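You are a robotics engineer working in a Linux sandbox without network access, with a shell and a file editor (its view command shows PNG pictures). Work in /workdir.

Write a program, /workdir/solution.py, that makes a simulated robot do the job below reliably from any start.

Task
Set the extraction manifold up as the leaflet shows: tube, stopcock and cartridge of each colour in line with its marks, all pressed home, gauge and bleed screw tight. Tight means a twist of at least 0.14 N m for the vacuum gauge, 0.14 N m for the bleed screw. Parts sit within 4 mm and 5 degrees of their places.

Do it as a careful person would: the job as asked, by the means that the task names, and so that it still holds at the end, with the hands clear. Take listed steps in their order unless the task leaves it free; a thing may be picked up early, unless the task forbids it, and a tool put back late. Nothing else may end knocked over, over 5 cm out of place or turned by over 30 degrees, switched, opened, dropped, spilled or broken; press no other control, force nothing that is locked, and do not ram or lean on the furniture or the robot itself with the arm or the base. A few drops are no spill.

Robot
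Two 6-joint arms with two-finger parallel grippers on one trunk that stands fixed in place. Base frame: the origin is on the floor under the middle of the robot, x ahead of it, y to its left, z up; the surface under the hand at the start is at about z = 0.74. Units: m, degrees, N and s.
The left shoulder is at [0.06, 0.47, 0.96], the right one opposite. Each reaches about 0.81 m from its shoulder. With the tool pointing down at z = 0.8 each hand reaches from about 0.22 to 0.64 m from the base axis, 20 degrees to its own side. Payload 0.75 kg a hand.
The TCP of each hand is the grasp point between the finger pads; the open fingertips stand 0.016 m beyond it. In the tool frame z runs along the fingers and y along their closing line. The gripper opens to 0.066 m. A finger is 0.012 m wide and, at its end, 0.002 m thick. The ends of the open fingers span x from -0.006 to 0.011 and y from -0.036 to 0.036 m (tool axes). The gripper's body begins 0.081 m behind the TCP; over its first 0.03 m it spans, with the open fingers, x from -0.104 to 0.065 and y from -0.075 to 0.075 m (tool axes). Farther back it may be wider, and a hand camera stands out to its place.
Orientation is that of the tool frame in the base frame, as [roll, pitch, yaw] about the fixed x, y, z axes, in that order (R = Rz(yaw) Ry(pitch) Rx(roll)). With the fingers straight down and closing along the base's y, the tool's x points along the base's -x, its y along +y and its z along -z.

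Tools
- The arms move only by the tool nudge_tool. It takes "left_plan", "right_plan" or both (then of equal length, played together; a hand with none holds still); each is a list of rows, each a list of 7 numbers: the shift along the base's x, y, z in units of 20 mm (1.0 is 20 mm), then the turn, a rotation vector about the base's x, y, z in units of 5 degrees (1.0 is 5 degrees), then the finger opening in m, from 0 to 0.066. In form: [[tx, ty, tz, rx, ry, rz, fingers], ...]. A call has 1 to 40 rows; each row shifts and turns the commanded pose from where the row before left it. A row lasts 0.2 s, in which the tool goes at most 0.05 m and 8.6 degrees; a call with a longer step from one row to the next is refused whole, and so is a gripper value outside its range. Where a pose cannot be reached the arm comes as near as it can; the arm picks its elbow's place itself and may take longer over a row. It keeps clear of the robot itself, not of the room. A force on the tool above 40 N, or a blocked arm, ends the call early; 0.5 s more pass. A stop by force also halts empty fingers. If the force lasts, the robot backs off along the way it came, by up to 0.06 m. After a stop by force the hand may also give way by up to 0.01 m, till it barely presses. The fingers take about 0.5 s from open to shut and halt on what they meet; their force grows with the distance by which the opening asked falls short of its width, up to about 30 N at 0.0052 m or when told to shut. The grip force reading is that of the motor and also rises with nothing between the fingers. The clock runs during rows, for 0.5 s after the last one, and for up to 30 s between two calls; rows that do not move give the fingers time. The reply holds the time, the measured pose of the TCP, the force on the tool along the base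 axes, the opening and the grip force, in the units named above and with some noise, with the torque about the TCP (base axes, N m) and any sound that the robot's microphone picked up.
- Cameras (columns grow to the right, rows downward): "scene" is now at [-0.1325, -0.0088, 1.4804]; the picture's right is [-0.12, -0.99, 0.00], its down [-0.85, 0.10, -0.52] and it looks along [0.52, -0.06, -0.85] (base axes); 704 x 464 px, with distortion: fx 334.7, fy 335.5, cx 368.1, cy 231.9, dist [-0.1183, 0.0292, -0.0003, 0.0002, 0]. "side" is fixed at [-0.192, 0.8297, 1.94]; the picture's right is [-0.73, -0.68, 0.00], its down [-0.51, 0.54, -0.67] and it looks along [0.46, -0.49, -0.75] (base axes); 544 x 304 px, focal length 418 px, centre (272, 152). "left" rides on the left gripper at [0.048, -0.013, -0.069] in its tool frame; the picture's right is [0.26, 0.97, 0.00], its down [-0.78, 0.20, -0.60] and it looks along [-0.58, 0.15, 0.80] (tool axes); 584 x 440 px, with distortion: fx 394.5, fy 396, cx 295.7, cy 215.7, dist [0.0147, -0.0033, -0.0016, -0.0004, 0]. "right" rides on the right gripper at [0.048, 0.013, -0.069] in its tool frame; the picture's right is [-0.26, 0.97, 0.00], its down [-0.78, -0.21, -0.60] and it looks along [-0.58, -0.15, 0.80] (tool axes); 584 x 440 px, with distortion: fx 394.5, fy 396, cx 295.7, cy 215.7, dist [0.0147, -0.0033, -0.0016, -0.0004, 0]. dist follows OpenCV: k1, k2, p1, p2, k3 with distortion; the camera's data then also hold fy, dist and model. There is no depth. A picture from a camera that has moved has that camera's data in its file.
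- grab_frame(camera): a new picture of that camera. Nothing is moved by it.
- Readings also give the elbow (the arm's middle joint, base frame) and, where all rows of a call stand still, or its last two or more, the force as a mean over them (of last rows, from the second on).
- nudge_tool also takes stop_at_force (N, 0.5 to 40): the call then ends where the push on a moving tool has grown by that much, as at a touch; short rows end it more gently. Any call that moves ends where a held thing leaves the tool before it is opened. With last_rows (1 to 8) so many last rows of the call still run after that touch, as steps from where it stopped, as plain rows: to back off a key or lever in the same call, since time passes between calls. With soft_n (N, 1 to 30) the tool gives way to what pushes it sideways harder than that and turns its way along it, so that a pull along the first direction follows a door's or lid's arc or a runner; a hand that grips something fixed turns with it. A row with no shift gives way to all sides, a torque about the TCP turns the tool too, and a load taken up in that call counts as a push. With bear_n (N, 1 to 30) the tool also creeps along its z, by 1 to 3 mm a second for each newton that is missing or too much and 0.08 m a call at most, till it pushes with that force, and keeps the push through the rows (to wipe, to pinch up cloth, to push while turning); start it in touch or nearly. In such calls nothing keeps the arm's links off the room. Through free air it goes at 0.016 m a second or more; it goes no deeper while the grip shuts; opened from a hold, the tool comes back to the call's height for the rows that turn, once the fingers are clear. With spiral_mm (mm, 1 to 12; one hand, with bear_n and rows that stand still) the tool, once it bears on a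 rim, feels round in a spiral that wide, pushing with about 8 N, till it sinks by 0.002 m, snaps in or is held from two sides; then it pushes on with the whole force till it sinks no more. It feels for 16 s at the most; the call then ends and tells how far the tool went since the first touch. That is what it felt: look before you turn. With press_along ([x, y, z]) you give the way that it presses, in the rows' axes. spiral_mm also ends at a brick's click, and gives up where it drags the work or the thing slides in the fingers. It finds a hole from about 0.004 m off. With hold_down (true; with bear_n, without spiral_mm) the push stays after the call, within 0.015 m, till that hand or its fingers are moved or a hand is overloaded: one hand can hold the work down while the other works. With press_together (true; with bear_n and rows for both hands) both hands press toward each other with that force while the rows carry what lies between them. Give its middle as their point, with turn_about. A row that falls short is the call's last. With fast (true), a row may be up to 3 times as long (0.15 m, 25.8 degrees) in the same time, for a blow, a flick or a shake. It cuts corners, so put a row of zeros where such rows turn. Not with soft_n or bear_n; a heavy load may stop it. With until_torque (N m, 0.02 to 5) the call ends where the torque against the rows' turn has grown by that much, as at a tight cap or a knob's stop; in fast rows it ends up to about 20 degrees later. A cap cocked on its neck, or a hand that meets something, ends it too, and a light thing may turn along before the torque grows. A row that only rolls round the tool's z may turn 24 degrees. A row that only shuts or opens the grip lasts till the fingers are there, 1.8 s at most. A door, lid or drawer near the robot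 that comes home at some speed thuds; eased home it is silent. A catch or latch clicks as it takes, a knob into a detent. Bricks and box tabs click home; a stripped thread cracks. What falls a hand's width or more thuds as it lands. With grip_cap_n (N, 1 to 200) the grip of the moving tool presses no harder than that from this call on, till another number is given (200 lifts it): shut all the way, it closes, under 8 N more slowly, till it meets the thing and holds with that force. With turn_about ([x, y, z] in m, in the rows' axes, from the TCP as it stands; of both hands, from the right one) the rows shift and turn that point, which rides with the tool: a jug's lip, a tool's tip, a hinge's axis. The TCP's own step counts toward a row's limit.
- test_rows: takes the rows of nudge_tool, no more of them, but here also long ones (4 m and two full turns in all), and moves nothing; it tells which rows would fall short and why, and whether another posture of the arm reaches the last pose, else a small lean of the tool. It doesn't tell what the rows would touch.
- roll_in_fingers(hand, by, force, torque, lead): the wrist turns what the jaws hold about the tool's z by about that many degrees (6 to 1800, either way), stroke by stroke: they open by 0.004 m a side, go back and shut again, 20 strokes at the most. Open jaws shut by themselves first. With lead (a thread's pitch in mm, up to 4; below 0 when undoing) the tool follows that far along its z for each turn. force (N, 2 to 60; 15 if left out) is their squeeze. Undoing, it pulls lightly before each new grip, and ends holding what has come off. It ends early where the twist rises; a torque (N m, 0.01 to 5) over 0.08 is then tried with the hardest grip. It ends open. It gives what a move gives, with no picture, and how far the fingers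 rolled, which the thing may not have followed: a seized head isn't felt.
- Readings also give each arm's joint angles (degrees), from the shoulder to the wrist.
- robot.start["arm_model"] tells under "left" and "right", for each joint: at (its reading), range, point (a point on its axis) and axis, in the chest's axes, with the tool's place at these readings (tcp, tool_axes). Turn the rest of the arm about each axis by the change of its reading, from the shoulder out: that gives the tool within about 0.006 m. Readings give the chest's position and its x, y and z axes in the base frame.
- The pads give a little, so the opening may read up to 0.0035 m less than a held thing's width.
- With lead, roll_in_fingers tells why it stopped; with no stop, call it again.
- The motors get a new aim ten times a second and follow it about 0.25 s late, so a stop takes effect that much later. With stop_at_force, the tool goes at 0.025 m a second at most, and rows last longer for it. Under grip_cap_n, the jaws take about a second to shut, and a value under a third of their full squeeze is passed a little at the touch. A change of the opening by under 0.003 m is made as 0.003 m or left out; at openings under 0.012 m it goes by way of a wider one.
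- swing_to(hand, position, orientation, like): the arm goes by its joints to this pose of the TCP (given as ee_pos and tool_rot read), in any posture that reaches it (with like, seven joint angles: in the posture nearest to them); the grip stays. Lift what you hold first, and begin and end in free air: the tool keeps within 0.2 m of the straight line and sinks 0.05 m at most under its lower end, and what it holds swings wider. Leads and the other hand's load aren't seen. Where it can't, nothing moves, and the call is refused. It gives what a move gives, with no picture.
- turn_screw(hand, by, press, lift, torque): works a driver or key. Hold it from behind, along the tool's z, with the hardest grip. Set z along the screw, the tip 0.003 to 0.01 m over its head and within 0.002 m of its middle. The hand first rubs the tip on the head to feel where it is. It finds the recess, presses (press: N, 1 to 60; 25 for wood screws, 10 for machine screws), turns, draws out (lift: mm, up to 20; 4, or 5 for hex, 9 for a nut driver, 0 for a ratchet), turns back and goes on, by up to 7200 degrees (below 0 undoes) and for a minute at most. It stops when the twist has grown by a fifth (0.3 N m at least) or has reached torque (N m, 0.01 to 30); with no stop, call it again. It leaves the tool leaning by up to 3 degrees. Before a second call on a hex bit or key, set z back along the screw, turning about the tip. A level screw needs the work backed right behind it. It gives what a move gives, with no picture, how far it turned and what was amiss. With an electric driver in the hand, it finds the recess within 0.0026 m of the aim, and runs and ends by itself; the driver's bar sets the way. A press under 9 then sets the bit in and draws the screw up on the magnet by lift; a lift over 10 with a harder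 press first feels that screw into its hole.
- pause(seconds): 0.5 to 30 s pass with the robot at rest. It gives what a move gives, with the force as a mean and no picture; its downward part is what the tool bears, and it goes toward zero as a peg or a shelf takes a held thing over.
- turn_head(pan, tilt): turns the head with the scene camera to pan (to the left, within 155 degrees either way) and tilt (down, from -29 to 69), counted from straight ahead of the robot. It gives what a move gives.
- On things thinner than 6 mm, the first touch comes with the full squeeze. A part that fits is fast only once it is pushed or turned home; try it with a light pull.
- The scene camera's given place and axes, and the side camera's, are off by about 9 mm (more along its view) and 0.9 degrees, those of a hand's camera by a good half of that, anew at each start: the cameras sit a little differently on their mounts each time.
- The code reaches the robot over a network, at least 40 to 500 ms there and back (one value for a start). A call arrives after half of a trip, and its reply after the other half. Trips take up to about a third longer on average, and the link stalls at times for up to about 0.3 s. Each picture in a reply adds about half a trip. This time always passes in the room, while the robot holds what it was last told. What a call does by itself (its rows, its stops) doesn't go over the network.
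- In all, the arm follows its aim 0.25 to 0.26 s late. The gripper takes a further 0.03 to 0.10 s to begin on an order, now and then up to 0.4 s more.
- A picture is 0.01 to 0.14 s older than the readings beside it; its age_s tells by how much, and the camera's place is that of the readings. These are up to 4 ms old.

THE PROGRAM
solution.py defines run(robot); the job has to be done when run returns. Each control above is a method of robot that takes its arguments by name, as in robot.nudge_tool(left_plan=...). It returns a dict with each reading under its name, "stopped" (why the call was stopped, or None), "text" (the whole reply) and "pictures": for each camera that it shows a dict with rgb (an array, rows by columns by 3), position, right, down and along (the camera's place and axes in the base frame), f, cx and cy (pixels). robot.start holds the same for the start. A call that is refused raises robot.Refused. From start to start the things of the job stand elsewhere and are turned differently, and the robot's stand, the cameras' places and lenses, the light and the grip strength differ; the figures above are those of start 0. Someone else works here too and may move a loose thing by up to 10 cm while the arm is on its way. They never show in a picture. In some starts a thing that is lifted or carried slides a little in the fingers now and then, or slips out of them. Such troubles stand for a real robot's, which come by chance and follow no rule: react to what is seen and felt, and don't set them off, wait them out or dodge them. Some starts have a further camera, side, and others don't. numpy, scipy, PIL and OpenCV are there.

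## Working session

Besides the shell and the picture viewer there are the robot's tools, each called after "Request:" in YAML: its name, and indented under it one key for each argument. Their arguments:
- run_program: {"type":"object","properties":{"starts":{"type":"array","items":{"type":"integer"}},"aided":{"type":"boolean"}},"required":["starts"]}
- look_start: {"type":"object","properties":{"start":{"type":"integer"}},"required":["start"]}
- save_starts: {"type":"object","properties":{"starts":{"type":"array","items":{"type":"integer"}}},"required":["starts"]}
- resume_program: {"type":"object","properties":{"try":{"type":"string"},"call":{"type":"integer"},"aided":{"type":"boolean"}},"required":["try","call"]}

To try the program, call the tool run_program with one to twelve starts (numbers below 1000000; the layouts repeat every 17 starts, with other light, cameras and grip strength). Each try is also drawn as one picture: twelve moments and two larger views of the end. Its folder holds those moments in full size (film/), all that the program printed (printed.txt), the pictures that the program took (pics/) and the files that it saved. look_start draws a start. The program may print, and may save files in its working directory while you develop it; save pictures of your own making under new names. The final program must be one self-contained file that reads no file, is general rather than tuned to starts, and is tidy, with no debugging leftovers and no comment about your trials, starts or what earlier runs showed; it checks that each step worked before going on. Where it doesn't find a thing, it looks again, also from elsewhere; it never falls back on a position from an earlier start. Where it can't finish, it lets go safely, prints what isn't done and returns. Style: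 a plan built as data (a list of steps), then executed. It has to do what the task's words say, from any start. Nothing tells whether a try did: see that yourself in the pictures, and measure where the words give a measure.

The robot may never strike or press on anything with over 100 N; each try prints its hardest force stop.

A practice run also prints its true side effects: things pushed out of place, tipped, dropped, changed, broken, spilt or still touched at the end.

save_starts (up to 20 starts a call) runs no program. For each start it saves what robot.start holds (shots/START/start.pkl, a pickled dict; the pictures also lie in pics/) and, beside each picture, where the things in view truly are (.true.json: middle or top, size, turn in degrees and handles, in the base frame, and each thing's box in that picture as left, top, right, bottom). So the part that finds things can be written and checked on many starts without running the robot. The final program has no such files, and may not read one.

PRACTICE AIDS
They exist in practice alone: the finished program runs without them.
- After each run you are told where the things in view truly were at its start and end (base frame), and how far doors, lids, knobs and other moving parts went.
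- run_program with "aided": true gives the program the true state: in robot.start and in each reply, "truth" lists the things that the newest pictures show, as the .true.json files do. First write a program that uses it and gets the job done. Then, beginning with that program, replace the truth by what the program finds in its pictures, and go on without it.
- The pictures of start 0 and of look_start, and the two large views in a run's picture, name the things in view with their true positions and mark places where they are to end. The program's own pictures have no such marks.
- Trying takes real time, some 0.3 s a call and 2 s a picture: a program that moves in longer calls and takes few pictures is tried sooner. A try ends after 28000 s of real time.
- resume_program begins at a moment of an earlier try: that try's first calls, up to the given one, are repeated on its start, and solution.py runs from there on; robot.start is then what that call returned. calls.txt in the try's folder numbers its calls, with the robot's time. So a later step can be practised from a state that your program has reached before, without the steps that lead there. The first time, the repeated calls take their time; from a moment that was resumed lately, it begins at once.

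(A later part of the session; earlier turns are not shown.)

```bash
cd /workdir/dev; cat p10_fitter.py
```

```text
# ----------------------------------------------------------------------------------------------
# Fetching and fitting
# ----------------------------------------------------------------------------------------------

# One way to do an errand: the thing's pose in its source's and its target's axes, and the tool's in its own.
Choice = namedtuple("Choice", "cost hand errand start seat grip")
# The stages of a push fit: how deep it must be by then and how far it must have sunk since the first touch
# (mm), and the force (N) that is tried next. After these, the fingertips press on its top.
STAGES, TOP_PRESSES = ((0.7, -9, 10), (0.7, -9, 16), (2.5, 0.6, 21), (3, 1, 26), (3, 1.5, 0)), (22, 27, 32)
# Where a part is set down in search of its hole, one try after the other (mm ahead and to the left).
PECKS = ((0, 0), (-1.2, 0), (0, 1.2), (0, -1.2), (1.2, 0), (-1.8, 1.8), (-1.8, -1.8), (-2.8, 0))
# The twist (N m, beyond the wrist's friction) that ends a stroke, that is aimed at, and that will do.
SNUG, TIGHT, TIGHT_ENOUGH = 0.15, 0.24, 0.17
# The camera looks forward past the fingertips, so it sees more of what is below from a little way back.
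STEP_BACK = pose((20 * MM, 0, -5 * MM))
# A load may hide what it is brought to; then the hand steps back and aside for a look (ahead, left, up).
SIDESTEPS = np.array([(0, 0, 0), (-40, 25, 10), (-40, -25, 10)]) * MM
# A load is put back and taken anew once it has swung by so many degrees in the fingers, or after so many attempts
# to fit it; a part that will not go back into its rack either is laid on the bench.
SWUNG, FITTING_ATTEMPTS, STOWING_ATTEMPTS = 15, 3, 2
# By how many degrees a stopcock's handle may point past its mark.
IN_LINE = 5


class Fitter(Hand):
    """A hand that takes things from their places and fits them."""

    choice, tried, attempts, load_seen = None, (), 0, True

    def send(self, aims, **options):
        stopped = super().send(aims, **options)
        if self.load and not self.opening and self.leeway(HANDLING[self.choice.errand.kind].width) < -3:
            errand, self.load, self.choice = self.choice.errand, None, None
            log('AT', fmt(self.tool)); truth(errand.name)  #D
            self.bench.lose(errand.source, errand.part, self.tool[:3, 3])
            raise Trouble(f"the {errand.name} has slipped out of the fingers")
        return stopped

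    def regard_load(self, picture):
        self.load_seen, errand = super().regard_load(picture), self.choice.errand
        if errand.target and lean_of(self.choice.grip @ self.load.grip) > SWUNG:
            self.choice = self.choice._replace(grip=inverse(self.load.grip))
            if not errand.target.is_rack:
                self.attempts = FITTING_ATTEMPTS
            raise Trouble(f"the {errand.name} has swung in the fingers")

    def cost_at(self, tool, opening, rise=0.04, least=-np.inf):
        """What it costs to come down to a pose with the fingers open; infinite if the arm cannot, or if
        the hand has less room than the least."""
        cost = max(self.strain(tool), self.strain(lift(rise) @ tool))
        for height in (0, 0.012, 0.025, 0.04):
            if np.isfinite(cost):
                gap = self.clearance([lift(height) @ tool], hand_points(opening))
                cost += 0.5 * ramp(gap, 6 * MM, -2 * MM) ** 2 if gap > least else np.inf
        return cost

    def best_turn(self, errand, thing, place, grip, rise):
        """What it costs to hold the errand's thing at a place on another, and that place turned as is best."""
        if not errand.part and thing is errand.target:
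            return max(self.strain(lift(height) @ thing.frame @ place @ grip) for height in (0, rise)), place
        directed, stowed = bool(HANDLING[errand.kind].headings), thing is errand.target and thing.is_rack
        options = []
        for angle in range(-180, 180, 15) if stowed or not directed else (0,):
            turned = place @ planar(0, 0, angle)
            cost = self.cost_at(thing.frame @ turned @ grip, opening_for(errand.kind), rise, -MM if stowed else -np.inf)
            options.append((cost + directed * stowed * abs(angle) / 400, turned))
        return min(options, key=lambda option: option[0])

    def best_seat(self, errand, grip):
        return self.best_turn(errand, errand.target, errand.seat, grip, errand.entry + HOVER / 2)

    def choose(self, errand):
        """The best way for this hand to do an errand."""
        choices, start = [], errand.start
        with errand.source.lacking(errand.part):
            for grip, awkward in grips_for(errand.kind):
                awkward += 0.08 * sum(np.allclose(grip, c.grip) for c in self.tried if c.errand.name == errand.name)
                fetch, turned = self.best_turn(errand, errand.source, start, grip, 0.04)
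                fit, seat = self.best_seat(errand, grip)
                choices.append(Choice(awkward + fetch + fit, self, errand, turned, seat, grip))
        return min(choices, key=lambda choice: choice.cost)

    def sight(self, thing, hover, focus):
        """Goes to where a thing shows well near a pose, and looks at it; returns the picture."""
        place = apply(thing.frame, focus)
        views = [self.vantage(pose(step) @ hover, place + step)[0]
                 for step in apply(planar(0, 0, heading_of(hover)), SIDESTEPS[:3 if self.load else 1])]
        for view in views:
            self.travel(view)
            with suppress(Lost):
                picture = self.look(thing, focus, first=True)
                if view is not views[0]:
                    self.travel(views[0])
                return picture
        raise Lost(thing)

    def descend(self, thing, goal, focus, heights, point, within=1.3 * MM):
        """Comes down toward the pose goal() by three heights over it, with a look at the thing from the last two."""
        over = self.vantage(lift(heights[0]) @ goal(), apply(thing.frame, focus))[1]
        level = lift(max((over - self.tool)[2, 3], 0)) @ self.tool
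        self.line_up(thing, lambda: lift(heights[1]) @ goal(), focus, point, 4 * MM, (level, over))
        self.line_up(thing, lambda: lift(heights[2]) @ goal(), focus, point, within)

    def line_up(self, thing, goal, focus, point, within, way=()):
        """Moves and looks by turns until a point of the tool is where the pose goal() puts it."""
        for attempt in range(5):
            self.go(*(() if attempt else way), goal(), within=within, step=10 * MM, point=point)
            self.look(thing, focus)
            if self.miss(goal(), point) < within * (1 + 0.3 * attempt):
                return
            if self.resting and attempt:
                break
        raise Trouble(f"the {self.side} hand does not get into line with the {thing.name}")

    def leeway(self, width):
        """By how many mm the fingers stand wider than they should round a thing of some width."""
        return self.width / MM + 1.5 - width

    def close_on(self, name, width, leeway=3):
        opening = self.opening
        self.grip(0)
        if not -3 < self.leeway(width) < leeway:
            self.grip(opening)
            raise Trouble(f"the {name} is not between the fingers")

    def rise(self, height=0.05):
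        self.go(self.within_reach(lift(height) @ self.tool), step=10 * MM, within=12 * MM)

    def lower(self, target):
        """Goes gently down to a pose that something may keep it from."""
        self.glide(target, step=5 * MM, free=False)

    def let_go(self, opening, height=0.05, back=0.0):
        self.grip(opening)
        self.load = self.choice = None
        if back:
            self.lower(self.within_reach(self.tool @ lift(-back)))
        self.rise(height)

    def fetch(self, choice):
        errand, source, start = choice.errand, choice.errand.source, choice.start
        focus, astray = apply(start @ choice.grip, PAD), source is self.bench.stray
        if not np.isfinite(choice.cost):
            raise Trouble(f"no hand reaches both the {errand.name} and its seat")

        def goal():
            return source.frame @ start @ choice.grip

        self.opening, self.tried = opening_for(errand.kind, start), (*self.tried, choice)
        picture = self.sight(source, lift(0.065) @ goal(), focus)
        if source.is_rack:
            start = self.askew(picture, source, errand.part) @ start
        self.descend(source, goal, focus, (0.065, 0.035, 0), PAD, (2 if astray else 1.3) * MM)
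        grip = inverse(self.tool) @ source.frame @ start
        try:
            self.close_on(errand.name, HANDLING[errand.kind].width, 6.5 if astray else 3)
        except Trouble:
            self.bench.lose(source, errand.part, self.tool[:3, 3])
            raise
        if errand.part:
            model = Model(part_solids(errand.part))
            del source.holds[errand.part]
        else:
            model, source.frame = source.model, None
        self.load, self.choice, self.attempts = Load(model, grip, grip, SPINS.get(errand.kind, ())), choice, 0
        self.rise()
        self.regard_load(self.picture())
        if astray and not self.load_seen:
            self.set_down(source.frame if errand.part else errand.seat)
            raise Trouble(f"the {errand.name} does not sit well in the fingers")

    def askew(self, picture, rack, part):
        """The change, in its rack's axes, by which a part leans or is turned there, if that is to be seen."""
        seat, off = rack.seat(part), self.stance(picture, rack, part, (1, 1, 2, 4, 4, 8))
        if off is None:
            return np.eye(4)
        if abs(yaw_of(off)) > 10:
            rack.holds[part] = seat_of(part, seat @ planar(0, 0, yaw_of(off)))
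            raise Moved(f"the {part.colour} {part.kind} has turned")
        leans = np.linalg.norm(apply(off, UP * HANDLING[part.kind].height * MM)[:2]) > 1.5 * MM
        return seat @ off @ inverse(seat) if leans or abs(yaw_of(off)) > 4 else np.eye(4)

    def set_down(self, frame):
        """Sets the load down anyhow and draws the fingers back; it is a stray until it has been looked at."""
        errand = self.choice.errand
        log('SPOT', fmt(frame))  #D
        self.travel(lift(0.025) @ frame @ inverse(self.load.grip))
        self.regard_load(self.picture())
        self.lower(lift(-2 * MM) @ frame @ inverse(self.load.grip))
        self.ease()
        self.bench.lose(errand.source, errand.part, frame[:3, 3])
        self.let_go(opening_for(errand.kind), back=0.045)

    def lay_down(self):
        """Sets the load down where it was meant to lie, or else on a free part of the bench."""
        errand, grip = self.choice.errand, inverse(self.load.grip)
        if not errand.target:
            return self.set_down(errand.seat)
        spots = lying_spots(self.bench, self, errand.kind) if errand.part else free_spots(self.bench, self, grip)
        if not spots:
            raise Trouble("there is no free place on the bench")
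        self.set_down(spots[0][1])

    def put_back(self):
        """Gets rid of the load: a part goes back into its rack if it can, and anything else onto the bench."""
        errand, grip = self.choice.errand, inverse(self.load.grip)
        if errand.source.is_rack and self.load_seen:
            self.attempts = self.attempts + 1 if errand.target.is_rack else 1
            returns = [errand._replace(target=rack, seat=slot) for rack, slot in self.bench.slots(errand.part)]
            cost, seat, errand = min(((*self.best_seat(back, grip), back) for back in returns), key=lambda way: way[0])
            self.choice = self.choice._replace(errand=errand, grip=grip)
            if np.isfinite(cost) and self.attempts <= STOWING_ATTEMPTS:
                return self.insert(errand.target, seat)
        self.lay_down()

    def load_over(self, frame):
        """How high the load is seen to be over the given pose."""
        self.regard_load(self.picture())
        log('load', fmt(inverse(frame) @ self.tool @ self.load.grip), 'slid', fmt(self.choice.grip @ self.load.grip))  #D
        return (self.tool @ self.load.grip - frame)[2, 3] if self.load_seen else np.inf

    def insert(self, target, seat):
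        """Lowers the part in the hand into its hole, makes it fast there as its kind needs, and leaves it."""
        errand, shift = self.choice.errand, PECKS[0]
        enter = self.snap_in if errand.kind in BANDS else self.thread_in
        if errand.kind == "tube" or target.is_rack:
            enter = self.slide_in
        mouth, heights = seat[:3, 3] + UP * errand.entry, errand.entry + np.array([HOVER, 15 * MM, 4 * MM])

        def goal():
            tool = target.frame @ seat @ inverse(self.load.grip)
            return pose(apply(planar(0, 0, heading_of(tool)), np.r_[shift, 0] * MM)) @ tool

        self.sight(target, lift(heights[0]) @ goal(), mouth)
        self.descend(target, goal, mouth, heights, self.load.grip[:3, 3])
        self.snapped = False
        for shift in PECKS:
            if shift != PECKS[0]:
                self.line_up(target, lambda: lift(heights[2]) @ goal(), mouth, self.load.grip[:3, 3], 1.3 * MM)
            if not self.load_seen:
                self.attempts = FITTING_ATTEMPTS
                raise Trouble(f"the {errand.name} cannot be made out in the fingers")
            log('over', shift, fmt(inverse(target.frame @ seat) @ self.tool @ self.load.grip)); rel(target.name, errand.name)  #D
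            if enter(errand, seat, goal()):
                break
        else:
            raise Trouble(f"the {errand.name} does not go into its hole")
        rel(target.name, errand.name)  #D
        target.holds[errand.part] = seat_of(errand.part, seat)
        self.let_go(opening_for(errand.kind), 0.025)
        off = self.check_part(target, errand.part)
        if off is None:
            self.travel(self.vantage(self.tool, apply(target.frame, mouth))[0])
            off = self.check_part(target, errand.part)
        if off is None:
            self.bench.lose(target, errand.part, apply(target.frame, mouth))
            raise Trouble(f"the {errand.name} has not stayed in its place")
        if errand.kind == "stopcock" and not target.is_rack and abs(yaw_of(off)) > IN_LINE:
            print(f"Not done: the {errand.name} is in its hole, but {abs(yaw_of(off)):.0f} degrees out of line")
        rel(target.name, errand.name)  #D
        if enter == self.snap_in and not self.snapped:
            self.press_top(target, errand.part)
        self.rise(0.025)

    def slide_in(self, errand, seat, goal):
        """Lowers a loose fit through its mouth and down to its seat; tells whether it got there."""
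        for height, allowed in ((max(errand.entry - 12 * MM, 0), errand.entry - 4 * MM), (-1.5 * MM, 4.5 * MM)):
            self.lower(lift(height) @ goal)
            if self.load_over(errand.target.frame @ seat) > allowed:
                self.lower(lift(errand.entry + 5 * MM) @ goal)
                return False
        self.ease()
        return True

    def snap_in(self, errand, seat, goal):
        """Sets a push fit on its hole; if it enters, presses it upright, harder and harder until it snaps home.
        Tells whether it has entered."""
        target, depths = errand.target, []
        self.push(lift(errand.entry - 2 * MM) @ goal, 5)
        for deep, sunk, force in STAGES:
            if self.snapped:
                break
            self.glance(target, seat[:3, 3] + UP * errand.entry)
            height = (self.tool @ self.load.grip - target.frame @ seat)[2, 3]
            log('load', fmt(inverse(target.frame @ seat) @ self.tool @ self.load.grip), 'slid', fmt(self.choice.grip @ self.load.grip)); rel(target.name, errand.name)  #D
            depths.append((errand.entry - height) / MM)
            entered = depths[-1] > min(4.5, max(deep, depths[0] + sunk))
            if not entered and not self.tug(target, seat):
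                return False
            if force:
                self.push(lift(height) @ target.frame @ seat @ inverse(self.load.grip), force)
                log('PUSH', force, self.snapped)  #D
        self.ease()
        return True

    def thread_in(self, errand, seat, goal):
        """Sets a screw on its hole and gives it a short turn; tells whether the thread has caught."""
        self.lower(lift(-3 * MM) @ goal)
        self.load_over(errand.target.frame @ seat)  #D
        axis = pose((errand.target.frame @ seat)[:3, 3])
        self.lower(axis @ planar(0, 0, -25) @ inverse(axis) @ lift(-3 * MM) @ goal)
        caught = self.tug(errand.target, seat)
        if caught:
            self.ease()
        return caught

    def tug(self, target, seat):
        """Pulls the part up out of its hole. If its target is seen to come along instead, it sets both down
        again and returns True."""
        before, stood = self.tool, self.tool @ self.load.grip
        for height in (10 * MM, 15 * MM, 20 * MM):
            self.lower(lift(height) @ before)
            picture, risen = self.picture(), (self.tool - before)[2, 3]
            self.regard_load(picture)
            fit = Fit(picture, target.model, self.scene(target.model), lift(risen / 2) @ target.frame,
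                      (1, 1, 5, 1.3, 1.3, 0.5), seat[:3, 3], (24, 8, 4))
            log('TUG', 'risen %.1f lid %.1f' % (risen * 1e3, risen * 500 + fit.change[2] * 1e3), fmt(inverse(fit.frame @ seat) @ self.tool @ self.load.grip))  #D
            if fit.support > 0.4 and risen / 2 + fit.change[2] > max(2 * MM, risen / 3):
                break
            above = (self.tool @ self.load.grip - fit.frame @ seat)[2, 3]
            if fit.support <= 0.4 or above > self.choice.errand.entry + 2 * MM:
                return False
        self.push(stood @ inverse(self.load.grip), 5)
        return True

    def press_top(self, lid, part):
        """Presses a push fit that stands in its hole home with the tips of the shut fingers."""
        top = apply(lid.seat(part), UP * Model(part_solids(part)).corners[:, 2].max())
        tilt = 180 - lean_of(self.tool)
        tips = np.array([3.5 + min(tilt, 5), 0, 16]) * MM
        rotation = self.tool[:3, :3]

        def goal():
            return pose(apply(lid.frame, top), rotation) @ pose(-tips)

        self.go(lift(0.015) @ goal(), step=10 * MM, within=4 * MM)
        self.grip(0)
        for force in TOP_PRESSES:
            self.line_up(lid, lambda: lift(5 * MM) @ goal(), top, tips, 1.3 * MM)
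            stopped = self.push(goal(), force)
            log('TOP', force, self.snapped, (self.tool - goal())[:3, 3].round(4) * 1e3)  #D
            if self.snapped or stopped:
                break
        self.rise(0.015)
        self.grip(opening_for(part.kind))
        if not self.snapped:
            off = self.check_part(lid, part)
            if off is None or off[2, 3] > 2.5 * MM:
                self.bench.lose(lid, part, apply(lid.frame, top))
                raise Trouble(f"the {part.colour} {part.kind} does not go home")

    def check_part(self, thing, part):
        """How a part that has been left stands to its seat; None if it is not seen there."""
        place = thing.seat(part)[:3, 3]
        with thing.lacking(part):
            picture = self.glance(thing, place).matches.picture
        return self.stance(picture, thing, part, (1, 1, 4, 2, 2, 8))

    def tighten(self, lid, part):
        """Turns a screw that stands in its thread, stroke by stroke, until it is tight."""
        handling, x = HANDLING[part.kind], lid.holds[part][0]
        heading = self.bearing(apply(lid.frame, (x * MM, 0, 0))) + 80 - yaw_of(lid.frame)
        grip, focus = tool_pose(UP * (handling.height + 5) * MM, heading), apply(lid.seat(part), UP * 0.03)

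        def goal():
            return lid.frame @ lid.seat(part) @ grip

        self.opening, frictions, nips = handling.opening * MM, [], 0
        self.sight(lid, lift(0.06) @ goal(), focus)
        self.descend(lid, goal, focus, (0.06, 0.03, 0), PAD)
        for _ in range(24):
            self.close_on(part.kind, handling.width)
            stopped, twist = self.roll(range(4, 161, 4), force=2, until_torque=SNUG)
            friction = np.median(frictions or [0.06])
            log('STROKE %.2f' % twist, 'z%.1f' % lid.holds[part][1], bool(stopped))  #D
            if stopped or twist > friction + SNUG:
                tight = self.nip(friction) > TIGHT_ENOUGH
            else:
                tight, frictions = False, frictions + [twist]
            self.grip(handling.opening * MM)
            self.go(goal(), within=2.5 * MM)
            off = self.check_part(lid, part)
            if off is not None:
                lid.holds[part] = (x, lid.holds[part][1] + 0.7 * off[2, 3] / MM)
            if tight and lid.holds[part][1] < THREAD_END + 2.5:
                lid.holds[part] = (x, THREAD_END)
                return self.rise()
            nips += tight
            if nips > 2:
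                break
            if self.miss(goal()) > 1.7 * MM:
                self.go(goal(), within=1.7 * MM)
        raise Trouble(f"the {part.kind} does not come tight in its seat")

    def nip(self, friction):
        """Turns on in small steps; returns the twist that the screw has taken."""
        twists = [self.roll([3] * 3)[1] - friction]
        while len(twists) < 9 and np.mean(twists[-2:]) < TIGHT or len(twists) < 2:
            twists.append(self.roll([3] * 3)[1] - friction)
        log('NIP', np.round(twists, 2), 'friction %.2f' % friction)  #D
        return np.mean(twists[-2:])

    def limb(self, tool):
        """Points along the gripper and the forearm."""
        body, wrist = apply(tool, [-UP * 0.09, -UP * self.linkage.hand])
        return np.vstack([np.linspace(body, wrist, 4), np.linspace(wrist, self.linkage.shoulder + UP * 0.25, 8)])

    def viewpoints(self, thing, height, distances, shunned=None):
        """Poses from which all of a thing shows, the best first; they keep away from the shunned points."""
        place, rated = thing.frame[:3, 3] + UP * height, []
        for swing, tilt, distance in product(range(-80, 81, 20), (30, 20, 10), distances):
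            heading = self.bearing(place) + swing
            end_on = np.cos(np.radians(heading - yaw_of(thing.frame))) ** 2
            view = self.view(place - apply(planar(0, 0, heading), (0.05 * end_on, 0, 0)), heading, tilt, distance)
            cost = self.strain(view) + abs(swing) / 250 - tilt / 100 + distance + 0.4 * end_on
            if shunned is not None and cdist(self.limb(view), shunned).min() < 0.25:
                continue
            if np.isfinite(cost):
                rated.append((cost, heading, view))
        while rated:
            _, heading, view = min(rated, key=lambda rating: rating[0])
            rated = [rating for rating in rated if abs(rating[1] - heading) > 1]
            yield view

    def seek(self, thing, manner=FIRST_LOOK):
        """Where a thing is, from a view of all of it."""
        if not self.load:
            self.opening = WIDEST
        for view in islice(self.viewpoints(thing, 0.04, (0.3, 0.34)), 3):
            self.travel(view, within=10 * MM)
            fit = self.find(self.picture(), thing, manner=manner)
            if fit:
                return fit.frame
        raise Lost(thing)

    def inspect(self, thing):
        self.settle(thing, self.seek(thing))

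    def overlooks(self, place, distance, swings):
        """Poses from which a place shows from one side after the other."""
        for swing in swings:
            rated = []
            for tilt in (-15, 0, 15, 30):
                view = self.view(place, self.bearing(place) + swing, tilt, distance)
                for _ in range(15):
                    if self.clearance([view], hand_points(WIDEST)) < 0.04:
                        view = lift(0.01) @ view
                rated.append((self.strain(view) + abs(tilt - 15) / 100, view))
            cost, view = min(rated, key=lambda rating: rating[0])
            if np.isfinite(cost):
                yield view

    def surplus(self, place):
        """What shows from here beyond the map, which is first brought up to date round a place."""
        picture = self.picture()
        for thing in self.bench.things:
            near = np.linalg.norm(thing.frame[:3, 3] - place) < 0.2
            if near and thing is thing.stack[-1] and thing is not self.bench.leaflet:
                fit = Fit(picture, thing.model, self.scene(thing.model), thing.frame, **FIRST_LOOK)
                if sound(fit):
                    thing.move_to(fit.frame)
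        return Surplus(picture, self.scene(None), self.bench)

    def watch(self, holder, tank, earlier):
        """From where it is, sees how the other hand's load stands to the tank, or else to the carrier in that,
        and places the tank on the map accordingly. Returns where it sees the tank, which it may have seen from
        here before, or None."""
        picture, (model, grip, *_) = self.picture(), holder.load
        grasp = fingers(holder.width)
        load = Fit(picture, model, self.scene(None) + [(grasp, holder.tool)], holder.tool @ grip,
                   (5, 5, 5, 1.5, 1.5, 2), inverse(grip)[:3, 3], (20, 8, 4))
        others = [(model, load.frame), (grasp, load.frame @ inverse(grip))]
        for thing in tank.stack if sound(load) else ():
            over = lift(STACKING[thing.name])
            rim = UP * TANK_RIM * MM - over[:3, 3]
            fit = earlier is not None and Fit(picture, thing.model, self.scene(thing.model) + others, earlier @ over,
                                              pivot=rim, **NEXT_LOOK)
            if not (fit and sound(fit)):
                fit = self.find(picture, thing, rim, FIRST_LOOK, others)
            if fit:
                log('link', thing.name, (load.change[:3] * 1e3).round(1), 'rel', fmt(over @ inverse(fit.frame) @ load.frame)); rel('tank', holder.choice.errand.kind)  #D
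                if holder.settle(thing, holder.tool @ grip @ inverse(load.frame) @ fit.frame, rim) > MOVED:
                    raise Moved("the tank has moved")
                return fit.frame @ inverse(over)
        return None

    def shift_tank(self, tank, wall, frames):
        """Takes the open tank by a wall and carries it, just off the bench, through the frames."""
        frames = [tank.frame] + frames[1:]
        grips = [held_at((wall.x, wall.y, WALL_HEIGHT), wall.heading, tilt) for tilt in np.linspace(0, wall.tilt, 5)]
        grip = min(grips, key=lambda grip: 0.1 * (1 + grip[2, 2]) / 0.25 + max(
            stretch_cost(self.stretch(lift(0.02) @ frame @ grip)) for frame in frames))
        self.opening = 26 * MM
        self.travel(self.within_reach(lift(0.06) @ tank.frame @ grip @ STEP_BACK))
        marker = tank.stack[-1]
        fit = Fit(self.picture(), marker.model, self.scene(marker.model), marker.frame, **FIRST_LOOK)
        if fit.support < 0.5 or self.settle(marker, fit.frame) > MOVED:
            raise Lost(marker)
        self.go(lift(0.025) @ tank.frame @ grip, step=10 * MM, within=3 * MM)
        self.go(tank.frame @ grip, step=10 * MM)
        self.close_on("tank's wall", 6.5)
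        if self.glide(*[lift(0.02) @ frame @ grip for frame in frames], step=10 * MM, free=False):
            reached = self.tool @ inverse(grip)
            frames.append(planar(*reached[:2, 3], yaw_of(reached), BENCH))
        self.lower(frames[-1] @ grip)
        self.ease()
        tank.move_to(self.tool @ inverse(grip))
        self.let_go(22 * MM)
        self.inspect(tank.stack[-1])
        log('goal', fmt(frames[-1]), 'tank', fmt(tank.frame)); truth('tank')  #D
```

```bash
cd /workdir/dev; cat p11_crew.py; cat p6_bench.py
```

```text
# ----------------------------------------------------------------------------------------------
# The job
# ----------------------------------------------------------------------------------------------

PHASES = (("carrier",), ("tube",), ("lid", "gauge", "bleed screw", "stopcock", "cartridge"))
# How the carrier and the lid are threaded into the tank, one corner first and then along its walls: how far
# that corner keeps from the end and from the side and how high it is over the rim (mm), then roll and pitch.
THREADING = ((8, 5, 12, 12, 3.5), (8, 5, -8, 12, 3.5), (-6, 5, -8, 12, 3.5), (-5, 5, -8, 12, 0),
             (-4, -2, -8, 12, 0), (-3, -1, -10, 0, 0), (0, 0, -18, 0, 0))
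CARRIER_DROP = 20 * MM
# From what cost on a grasp calls for moving the tank, and a plan for the tank for setting something aside.
HINDERED, CRAMPED = 1.1, 2.5
TRIES, TIME_LIMIT = 12, 5000


def threading(ends, sides):
    """The poses of the carrier or lid on its way in, about the pose in which it meets the rim."""
    corner = np.array([132.5 * ends, 31.5 * sides, 0]) * MM
    return [pose(corner + np.array([-ends * x, -sides * y, z]) * MM,
                 turn(np.radians([-sides * roll, ends * pitch, 0]))) @ pose(-corner)
            for x, y, z, roll, pitch in THREADING]


class Crew:
    """Both hands, of which one works while the other is parked."""

    def __init__(self, robot):
        self.robot, self.bench = robot, Bench(robot)
        self.hands = [Fitter(robot, side, self.bench) for side in ("left", "right")]
        self.aside, self.mapped = [], False
        # Each new look round starts from another side.
        self.gazes, self.swings = [(0, 45), (8, 49), (-8, 42)], [-15, 75, -35, 35, -75, 15]

    def other(self, hand):
        return self.hands[1 - self.hands.index(hand)]

    @property
    def holder(self):
        return next((hand for hand in self.hands if hand.load), None)

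    def engage(self, hand):
        if hand.reply["clock"] > TIME_LIMIT:
            raise Hopeless("it has taken too long")
        self.other(hand).park()
        return hand

    def nearest(self, thing):
        return min(self.hands, key=lambda hand: hand.distance(thing.frame))

    def park(self):
        for hand in self.hands:
            hand.park()

    def find_things(self):
        bench = self.bench
        self.park()
        (pan, tilt), self.gazes = self.gazes[0], self.gazes[1:] + self.gazes[:1]
        self.robot.turn_head(pan=pan, tilt=tilt)
        bench.survey()
        survey = Survey(bench, self.hands)
        sides = {thing: self.nearest(thing) for thing in (bench.lid, bench.carrier, *bench.racks)}
        for hand in map(self.engage, self.hands):
            for thing in [thing for thing, nearest in sides.items() if nearest is hand]:
                if thing.is_rack:
                    survey.read(hand, thing)
                else:
                    survey.record(hand, thing, hand.seek(thing, ROUGH_LOOK))
            racks = [rack for rack in bench.racks if self.nearest(rack) is hand and rack not in sides]
            survey.circle(hand, min(racks or [bench.carrier, bench.lid], key=lambda thing: hand.distance(thing.frame)))
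            with suppress(Lost):
                survey.record(hand, bench.tank, hand.seek(bench.tank))
        self.mapped = True
        for t in bench.things: log(t.name, fmt(t.frame))  #D

    def bring_tank(self, kind):
        """Moves the tank to where the hands reach it for a kind of errand, and for as many as can be after it.
        The carrier or the lid is set aside if it is badly in the way."""
        bench, tank, first = self.bench, self.bench.tank, [kind in phase for phase in PHASES].index(True)
        for _ in range(8):
            errands, stations = errands_for(bench), Stations(bench, self.hands)
            phases = [[errand for kind in phase for errand in errands[kind]] for phase in PHASES[first:]]
            move = stations.next_move(phases)
            loose = [t for t in (bench.carrier, bench.lid) if t not in tank.stack + self.aside]
            if loose and move.cost > CRAMPED:
                cost, _, thing = min((stations.next_move(phases, t).cost, abs(t.frame[1, 3]), t) for t in loose)
                if cost <= move.cost - 1:
                    self.set_aside(thing)
                    continue
            if not np.isfinite(move.cost):
                raise Trouble("there is no way to bring the tank within reach")
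            if move.turned:
                tank.frame = tank.frame @ planar(0, 0, 180)
            if not move.hand:
                return
            log('MOVE', move.hand.side, tuple(move.wall), fmt(move.frames[0]), fmt(move.frames[-1]))  #D
            self.engage(move.hand).shift_tank(tank, move.wall, move.frames)
        raise Trouble("the tank does not get to where the hands reach it")

    def set_aside(self, thing):
        log('ASIDE', thing.name)  #D
        choice = self.choose([Errand(thing.name, thing, None, thing, np.eye(4))])
        self.engage(choice.hand).fetch(choice)
        choice.hand.put_back()
        self.aside.append(thing)
        self.retrieve()

    def choose(self, errands):
        """The next of the errands, which is the one for the farthest seat, and the best way to do it."""
        shoulder = self.nearest(errands[0].source).linkage.shoulder
        errand = max(errands, key=lambda e: np.linalg.norm((e.target.frame @ e.seat)[:3, 3] - shoulder))
        return min((hand.choose(errand) for hand in self.hands), key=lambda choice: choice.cost)

    def fit(self, kind):
        """Fetches and fits all things of a kind."""
        while True:
            checkpoint(self)  #D
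            self.retrieve()
            holder = self.holder
            if not holder:
                errands = errands_for(self.bench)[kind]
                if not errands:
                    return
                choice = self.choose(errands)
                if choice.cost > HINDERED:
                    self.bring_tank(kind)
                    choice = self.choose(errands)
                log('=====', choice.errand.name, choice.hand.side, 'cost %.2f' % choice.cost, 'tilt %.0f' % (180 - lean_of(choice.grip)), 'head %.0f' % heading_of(choice.grip), 'turns %.0f %.0f' % (yaw_of(choice.start), yaw_of(choice.seat)))  #D
                holder = self.engage(choice.hand)
                holder.fetch(choice)
            self.deliver(holder)

    def deliver(self, holder):
        errand = self.engage(holder).choice.errand
        if not errand.target:
            return holder.lay_down()
        cost, seat = holder.best_seat(errand, holder.choice.grip)
        if not np.isfinite(cost) or holder.attempts >= FITTING_ATTEMPTS:
            return holder.put_back()
        holder.attempts += 1
        if errand.part:
            holder.insert(errand.target, seat)
        else:
            self.put_in_tank(holder, self.other(holder))

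    def put_in_tank(self, holder, watcher):
        """One hand threads the carrier or the lid into the tank, which it hides from that hand's camera.
        The other hand watches."""
        errand = holder.choice.errand
        thing, tank = errand.source, errand.target

        def at(change):
            return tank.frame @ lift(errand.entry) @ errand.seat @ change @ inverse(holder.load.grip)

        def watch(earlier):
            holder.regard_load(holder.picture())
            seen = None if watcher.parked else watcher.watch(holder, tank, earlier)
            while seen is None:
                view = next(views, None)
                if view is None:
                    raise Lost(tank)
                watcher.travel(view, within=10 * MM)
                seen = watcher.watch(holder, tank, None)
            return seen

        ways = [threading(*corner) for corner in product((1, -1), repeat=2)]
        way = min(ways, key=lambda poses: holder.stretch(at(poses[0])))
        views = watcher.viewpoints(tank, 0.09, (0.36, 0.4, 0.45), np.vstack([holder.limb(at(step)) for step in way]))
        watcher.opening = WIDEST
        holder.travel(holder.within_reach(at(lift(0.04))))
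        seen = watch(None)
        holder.go(at(lift(0.015) @ way[0]), step=15 * MM, within=4 * MM)
        seen = watch(seen)
        holder.go(at(way[0]), step=8 * MM, within=2 * MM)
        holder.glide(*map(at, way[1:]), step=4 * MM, free=False)
        holder.regard_load(holder.picture())
        watcher.watch(holder, tank, seen)
        drop = CARRIER_DROP if thing is self.bench.carrier else 0
        holder.lower(at(lift(drop - errand.entry)))
        height = holder.load_over(tank.frame @ errand.seat)
        if height > 1.5 * drop + 8 * MM or lean_of(holder.tool @ holder.load.grip) > 4:
            raise Trouble(f"the {thing.name} does not go into the tank")
        if not drop:
            holder.push(holder.tool, 12)
            holder.ease()
        thing.frame = tank.frame @ errand.seat
        tank.carry(thing)
        holder.let_go(holder.width + 6 * MM)
        holder.look(thing, first=True)
        rel('tank', thing.name)  #D

    def screw_in(self, part):
        lid = self.bench.lid
        self.fit(part.kind)
        place = tool_pose(apply(lid.frame @ lid.seat(part), UP * 0.03), 0)
        self.engage(min(self.hands, key=lambda hand: hand.stretch(place))).tighten(lid, part)

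    def search(self):
        """Looks for the stray round its last place and then farther off, until two views agree on how it lies."""
        bench, views = self.bench, []
        places = np.array(list(product(np.arange(0.28, 0.74, 0.15), np.arange(-0.6, 0.61, 0.15), [BENCH])))
        places = sorted(places[bench.well_inside(places)], key=lambda place: np.linalg.norm(place - bench.last_seen))
        bench.stray.frame, self.swings = None, self.swings[-2:] + self.swings[:-2]
        for index, (x, y, _) in enumerate([bench.last_seen] * 2 + places):
            place = np.array([x, y, BENCH + 0.04])
            hand = sorted(self.hands, key=lambda hand: hand.distance(pose(place)))[int(index == 1)]
            if hand.distance(pose(place)) > 0.72:
                continue
            self.engage(hand).opening = WIDEST
            distance = 0.27 if bench.stray.holds else 0.38
            for view in islice(hand.overlooks(place, distance, self.swings), 2 if index else 3):
                hand.travel(view, within=10 * MM)
                views.append(hand.surplus(place))
                for earlier in views[-2:-5:-1]:
                    frame = make_out(bench, [earlier, views[-1]])
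                    if frame is not None:
                        log('FOUND', bench.stray.name, fmt(frame), 'lean %.0f' % lean_of(frame), 'centre', apply(frame, bench.stray.model.corners.mean(0))); truth(bench.stray.name)  #D
                        return frame
        raise Hopeless(f"the {bench.stray.name} is nowhere on the bench")

    def retrieve(self):
        """Finds the stray, if there is one. A small part is brought back to its rack, the carrier stood up."""
        bench = self.bench
        for _ in range(6):
            if bench.stray and not self.holder:
                bench.take_in(self.search())
            if not bench.stray:
                return
            checkpoint(self)  #D
            if not self.holder:
                choice = (rescue if bench.stray.holds else righting)(bench, self.hands)
                log('RESCUE', choice.hand.side, 'cost %.2f' % choice.cost, 'to', choice.errand.target and choice.errand.target.name, fmt(choice.seat), 'grip', fmt(choice.grip), 'tool', fmt(bench.stray.frame @ choice.grip), 'leans %.0f %.0f' % (180 - lean_of(bench.stray.frame @ choice.grip), 180 - lean_of(choice.grip)))  #D
                self.engage(choice.hand).fetch(choice)
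            errand = self.holder.choice.errand
            self.deliver(self.holder)
            if errand.target and errand.part in errand.target.holds:
                bench.lose(errand.target, errand.part, (errand.target.frame @ errand.seat)[:3, 3])
        raise Hopeless(f"the {bench.stray.name} cannot be put in order")

    def find_again(self, thing):
        """Looks for a thing that is not in its place, first with the scene camera and then from close by."""
        self.park()
        self.bench.locate(thing)
        free = [hand for hand in self.hands if not hand.load or hand.choice.errand.part]
        try:
            self.engage(min(free, key=lambda hand: hand.distance(thing.frame))).inspect(thing)
        except Lost:
            if self.holder or thing.stack not in ([self.bench.carrier], [self.bench.lid]):
                raise
            self.bench.lose(thing, None, thing.frame[:3, 3])

    def get_clear(self):
        for hand in self.hands:
            if not hand.parked and hand.tool[2, 3] < BENCH + 0.25:
                hand.rise()

    def recover(self, trouble):
        """Gets the hands clear after some trouble, and finds again what was lost."""
        self.get_clear()
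        if self.mapped and isinstance(trouble, Lost) and trouble.thing is not self.bench.stray:
            self.find_again(trouble.thing.stack[-1])
        if self.holder and self.holder.choice.errand.target is self.holder.choice.errand.source:
            self.holder.put_back()
        self.retrieve()

    def persist(self, step, *arguments):
        """Does a step; after any trouble it puts things in order and takes the step up again."""
        trouble = None
        for _ in range(TRIES):
            try:
                if trouble:
                    self.recover(trouble)
                return step(self, *arguments)
            except (Trouble, ValueError, self.robot.Refused) as met:
                trouble = met
                print(f"Trying again: {trouble}")
        raise Hopeless(trouble)

    def give_up(self):
        """Sets down whatever is held, and takes the hands away."""
        for way in (Fitter.put_back, Fitter.lay_down, Fitter.lay_down):
            with suppress(Exception):
                self.get_clear()
                if self.holder:
                    way(self.holder)
        with suppress(Exception):
            self.get_clear()
            self.park()


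PLAN = [
    ("find the things", Crew.find_things),
    ("bring the tank within reach for the carrier", Crew.bring_tank, "carrier"),
    ("set the carrier into the tank", Crew.fit, "carrier"),
    ("bring the tank within reach for the tubes", Crew.bring_tank, "tube"),
    ("put the tubes into the carrier", Crew.fit, "tube"),
    ("bring the tank within reach for the lid and its parts", Crew.bring_tank, "lid"),
    ("put the lid on", Crew.fit, "lid"),
    ("screw the gauge in", Crew.screw_in, GAUGE),
    ("screw the bleed screw in", Crew.screw_in, BLEED),
    ("press the stopcocks home", Crew.fit, "stopcock"),
    ("press the cartridges home", Crew.fit, "cartridge"),
    ("take the hands away", Crew.park),
]
# ----------------------------------------------------------------------------------------------
# The map of the bench
# ----------------------------------------------------------------------------------------------

MAP_CENTRE, MAP_REACH, MAP_CELL = np.array([0.5, 0.0]), np.array([0.4, 0.75]), 5 * MM


def silhouette(picture, thing, grow):
    """The pixels that a thing may cover."""
    pixels = picture.project(apply(thing.frame, thing.model.corners)).clip(-2000, 2000)
    mask = np.zeros(picture.colours.shape[:2], np.uint8)
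    cv2.fillConvexPoly(mask, cv2.convexHull(np.rint(pixels).astype(np.int32)), 1)
    return cv2.dilate(mask, np.ones((2 * grow + 1, 2 * grow + 1))) > 0


class Bench:
    """Where the things stand, and on which cells of the map there is ground for them."""

    def __init__(self, robot):
        self.robot = robot
        self.tank, self.carrier, self.lid, self.leaflet = make_tank(), make_carrier(), make_lid(), make_leaflet()
        self.racks, self.ground = [], None
        self.stray, self.last_seen = None, None

    @property
    def things(self):
        """All that is not in a hand."""
        things = [self.tank, self.carrier, self.lid, *self.racks, self.leaflet]
        return [t for t in things + [self.stray] * bool(self.stray and self.stray.holds) if t.frame is not None]

    def lose(self, thing, part, place):
        """Takes a thing, or else a part of it, off the map: it lies anyhow, near the place."""
        if part:
            thing.holds.pop(part, None)
            thing = make_stray(part)
        thing.frame, self.stray, self.last_seen = None, thing, place

    def take_in(self, frame):
        """Puts the stray on the map. It stays a stray if it is a small part that is not in a hole of its own,
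        or if it lies on its side."""
        stray, sunk = self.stray, BENCH - lowest(self.stray.model, frame)
        stray.frame, self.last_seen = lift(sunk * (sunk > (-5 if stray.holds else -9) * MM)) @ frame, frame[:3, 3]
        if stray.holds:
            for thing, seat in self.holes():
                off = inverse(thing.frame @ seat) @ frame
                if np.linalg.norm(off[:3, 3]) < 8 * MM and lean_of(off) < 10:
                    part, = stray.holds
                    thing.holds[part], self.stray = seat_of(part, seat @ planar(0, 0, yaw_of(off))), None
            return
        self.stray = stray if lean_of(frame) > 55 else None
        if lean_of(frame) < 3 and frame[2, 3] < BENCH + 0.012:
            inside = stray is self.carrier and np.linalg.norm((frame - self.tank.frame)[:2, 3]) < 0.02
            stray.frame = planar(*frame[:2, 3], yaw_of(frame), BENCH + inside * STACKING["carrier"])
            if inside:
                self.tank.frame = planar(*frame[:2, 3], yaw_of(frame), BENCH)
                self.tank.carry(stray)

    def gaps(self, points, most):
        """How far each point is from the bench and from the things on it, up to some distance."""
        gaps = np.minimum(points[:, 2] - BENCH, most)
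        for thing in self.things:
            local, corners = apply(inverse(thing.frame), points), thing.bulk.corners
            near = ((local > corners.min(0) - most) & (local < corners.max(0) + most)).all(1)
            if near.any():
                gaps[near] = np.minimum(gaps[near], thing.bulk.gap(local[near]))
        return gaps

    def slots(self, part):
        """The free places for a part in its rack."""
        kind = "screw" if part in (GAUGE, BLEED) else part.kind
        rack = next(rack for rack in self.racks if rack.name.startswith(kind))
        seats = [seat for other, seat in make_rack(kind).holds.items() if kind != "screw" or other == part]
        return [(rack, seat_at(*seat)) for seat in seats
                if all(abs(held[0] - seat[0]) > 1 for held in rack.holds.values())]

    def holes(self):
        """The places in which the stray part is as good as put away."""
        part, = self.stray.holds
        return self.slots(part) + [(self.carrier, seat_for(part))] * (part.kind == "tube")

    def well_inside(self, places):
        """Whether places are on the bench and some way from its edge."""
        cells = np.rint((places[..., :2] - MAP_CENTRE + MAP_REACH) / MAP_CELL).astype(int)
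        cells = cells.clip(0, np.array(self.ground.shape) - 1)
        return cv2.erode(self.ground, np.ones((5, 5)), borderValue=0)[cells[..., 0], cells[..., 1]] > 0

    def open_places(self):
        """Places on the bench with room all round for a small part and a hand."""
        for place in product(np.arange(0.26, 0.6, 0.05), np.arange(-0.6, 0.61, 0.06), [BENCH]):
            ring = apply(pose(place), list(product((-0.05, 0, 0.05), (-0.05, 0, 0.05), [0.025])))
            if self.well_inside(ring).all() and self.gaps(ring, 0.02).min() > 0.015:
                yield np.array(place)

    def picture(self):
        return Picture(self.robot.grab_frame(camera="scene")["pictures"]["scene"])

    def survey(self):
        """Puts each thing where it most likely is in the scene camera's picture, and maps the bare bench."""
        picture, self.racks = self.picture(), [make_rack(kind) for kind in RACKS]
        kinds = kinds_in(picture)
        bare = kinds["bench"].copy()
        for group in ([self.lid], [self.tank], [self.carrier], list(self.racks), [self.leaflet]):
            while group:
                found = [(*self._search(picture, kinds, thing), thing) for thing in group]
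                score, frame, thing = max(found, key=lambda entry: entry[0])
                group.remove(thing)
                thing.frame = frame
                if score >= 0.3 and thing is not self.leaflet:
                    bare[silhouette(picture, thing, 3)] = 1
                    for image in kinds.values():
                        image[silhouette(picture, thing, 0)] = 0
        xs, ys = [np.arange(c - r, c + r, MAP_CELL) for c, r in zip(MAP_CENTRE, MAP_REACH)]
        pixels = picture.project(np.stack(np.meshgrid(xs, ys, [BENCH], indexing="ij"), -1)[:, :, 0])
        ground = ((picture.sample(pixels, bare) > 0.5) & picture.shows(pixels)).astype(np.uint8)
        self.ground = cv2.erode(cv2.medianBlur(ground, 3), np.ones((5, 5)))

    def locate(self, thing):
        """Looks round the place of a thing with the scene camera, and follows it on the map if it has moved."""
        picture = self.picture()
        kinds = kinds_in(picture)
        for other in self.things:
            if other not in thing.stack + [self.leaflet, self.tank]:
                for image in kinds.values():
                    image[silhouette(picture, other, 0)] = 0
        score, frame = search_bench(picture, kinds, thing.probes, thing.frame[:2, 3], (0.14, 0.14),
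                                    yaw_of(thing.frame) + np.arange(-40, 41, 2), 3 * MM, 1, thing.frame[2, 3])[0]
        log('LOCATE', thing.name, score, fmt(frame))  #D
        shifts = apply(frame, thing.outline()) - apply(thing.frame, thing.outline())
        if score > 0.3 and np.linalg.norm(shifts, axis=1).max() > 0.025:
            thing.move_to(frame)

    def _search(self, picture, kinds, thing):
        if thing is self.leaflet:
            yaws = np.arange(-120, -59, 3)
            return search_bench(picture, kinds, thing.probes, (0.8, 0), (0.2, 0.4), yaws, 6 * MM, 1)[0]
        yaws = np.arange(0, 360, 4) if thing in (self.lid, self.carrier) else np.arange(-180, 0, 4)
        _, frame = search_bench(picture, kinds, thing.probes, (0.48, 0), (0.3, 0.58), yaws, 4 * MM, 1)[0]
        return search_bench(picture, kinds, thing.probes, frame[:2, 3], (0.01, 0.01),
                            yaw_of(frame) + np.arange(-5, 6), 1.5 * MM, 1)[0]
```

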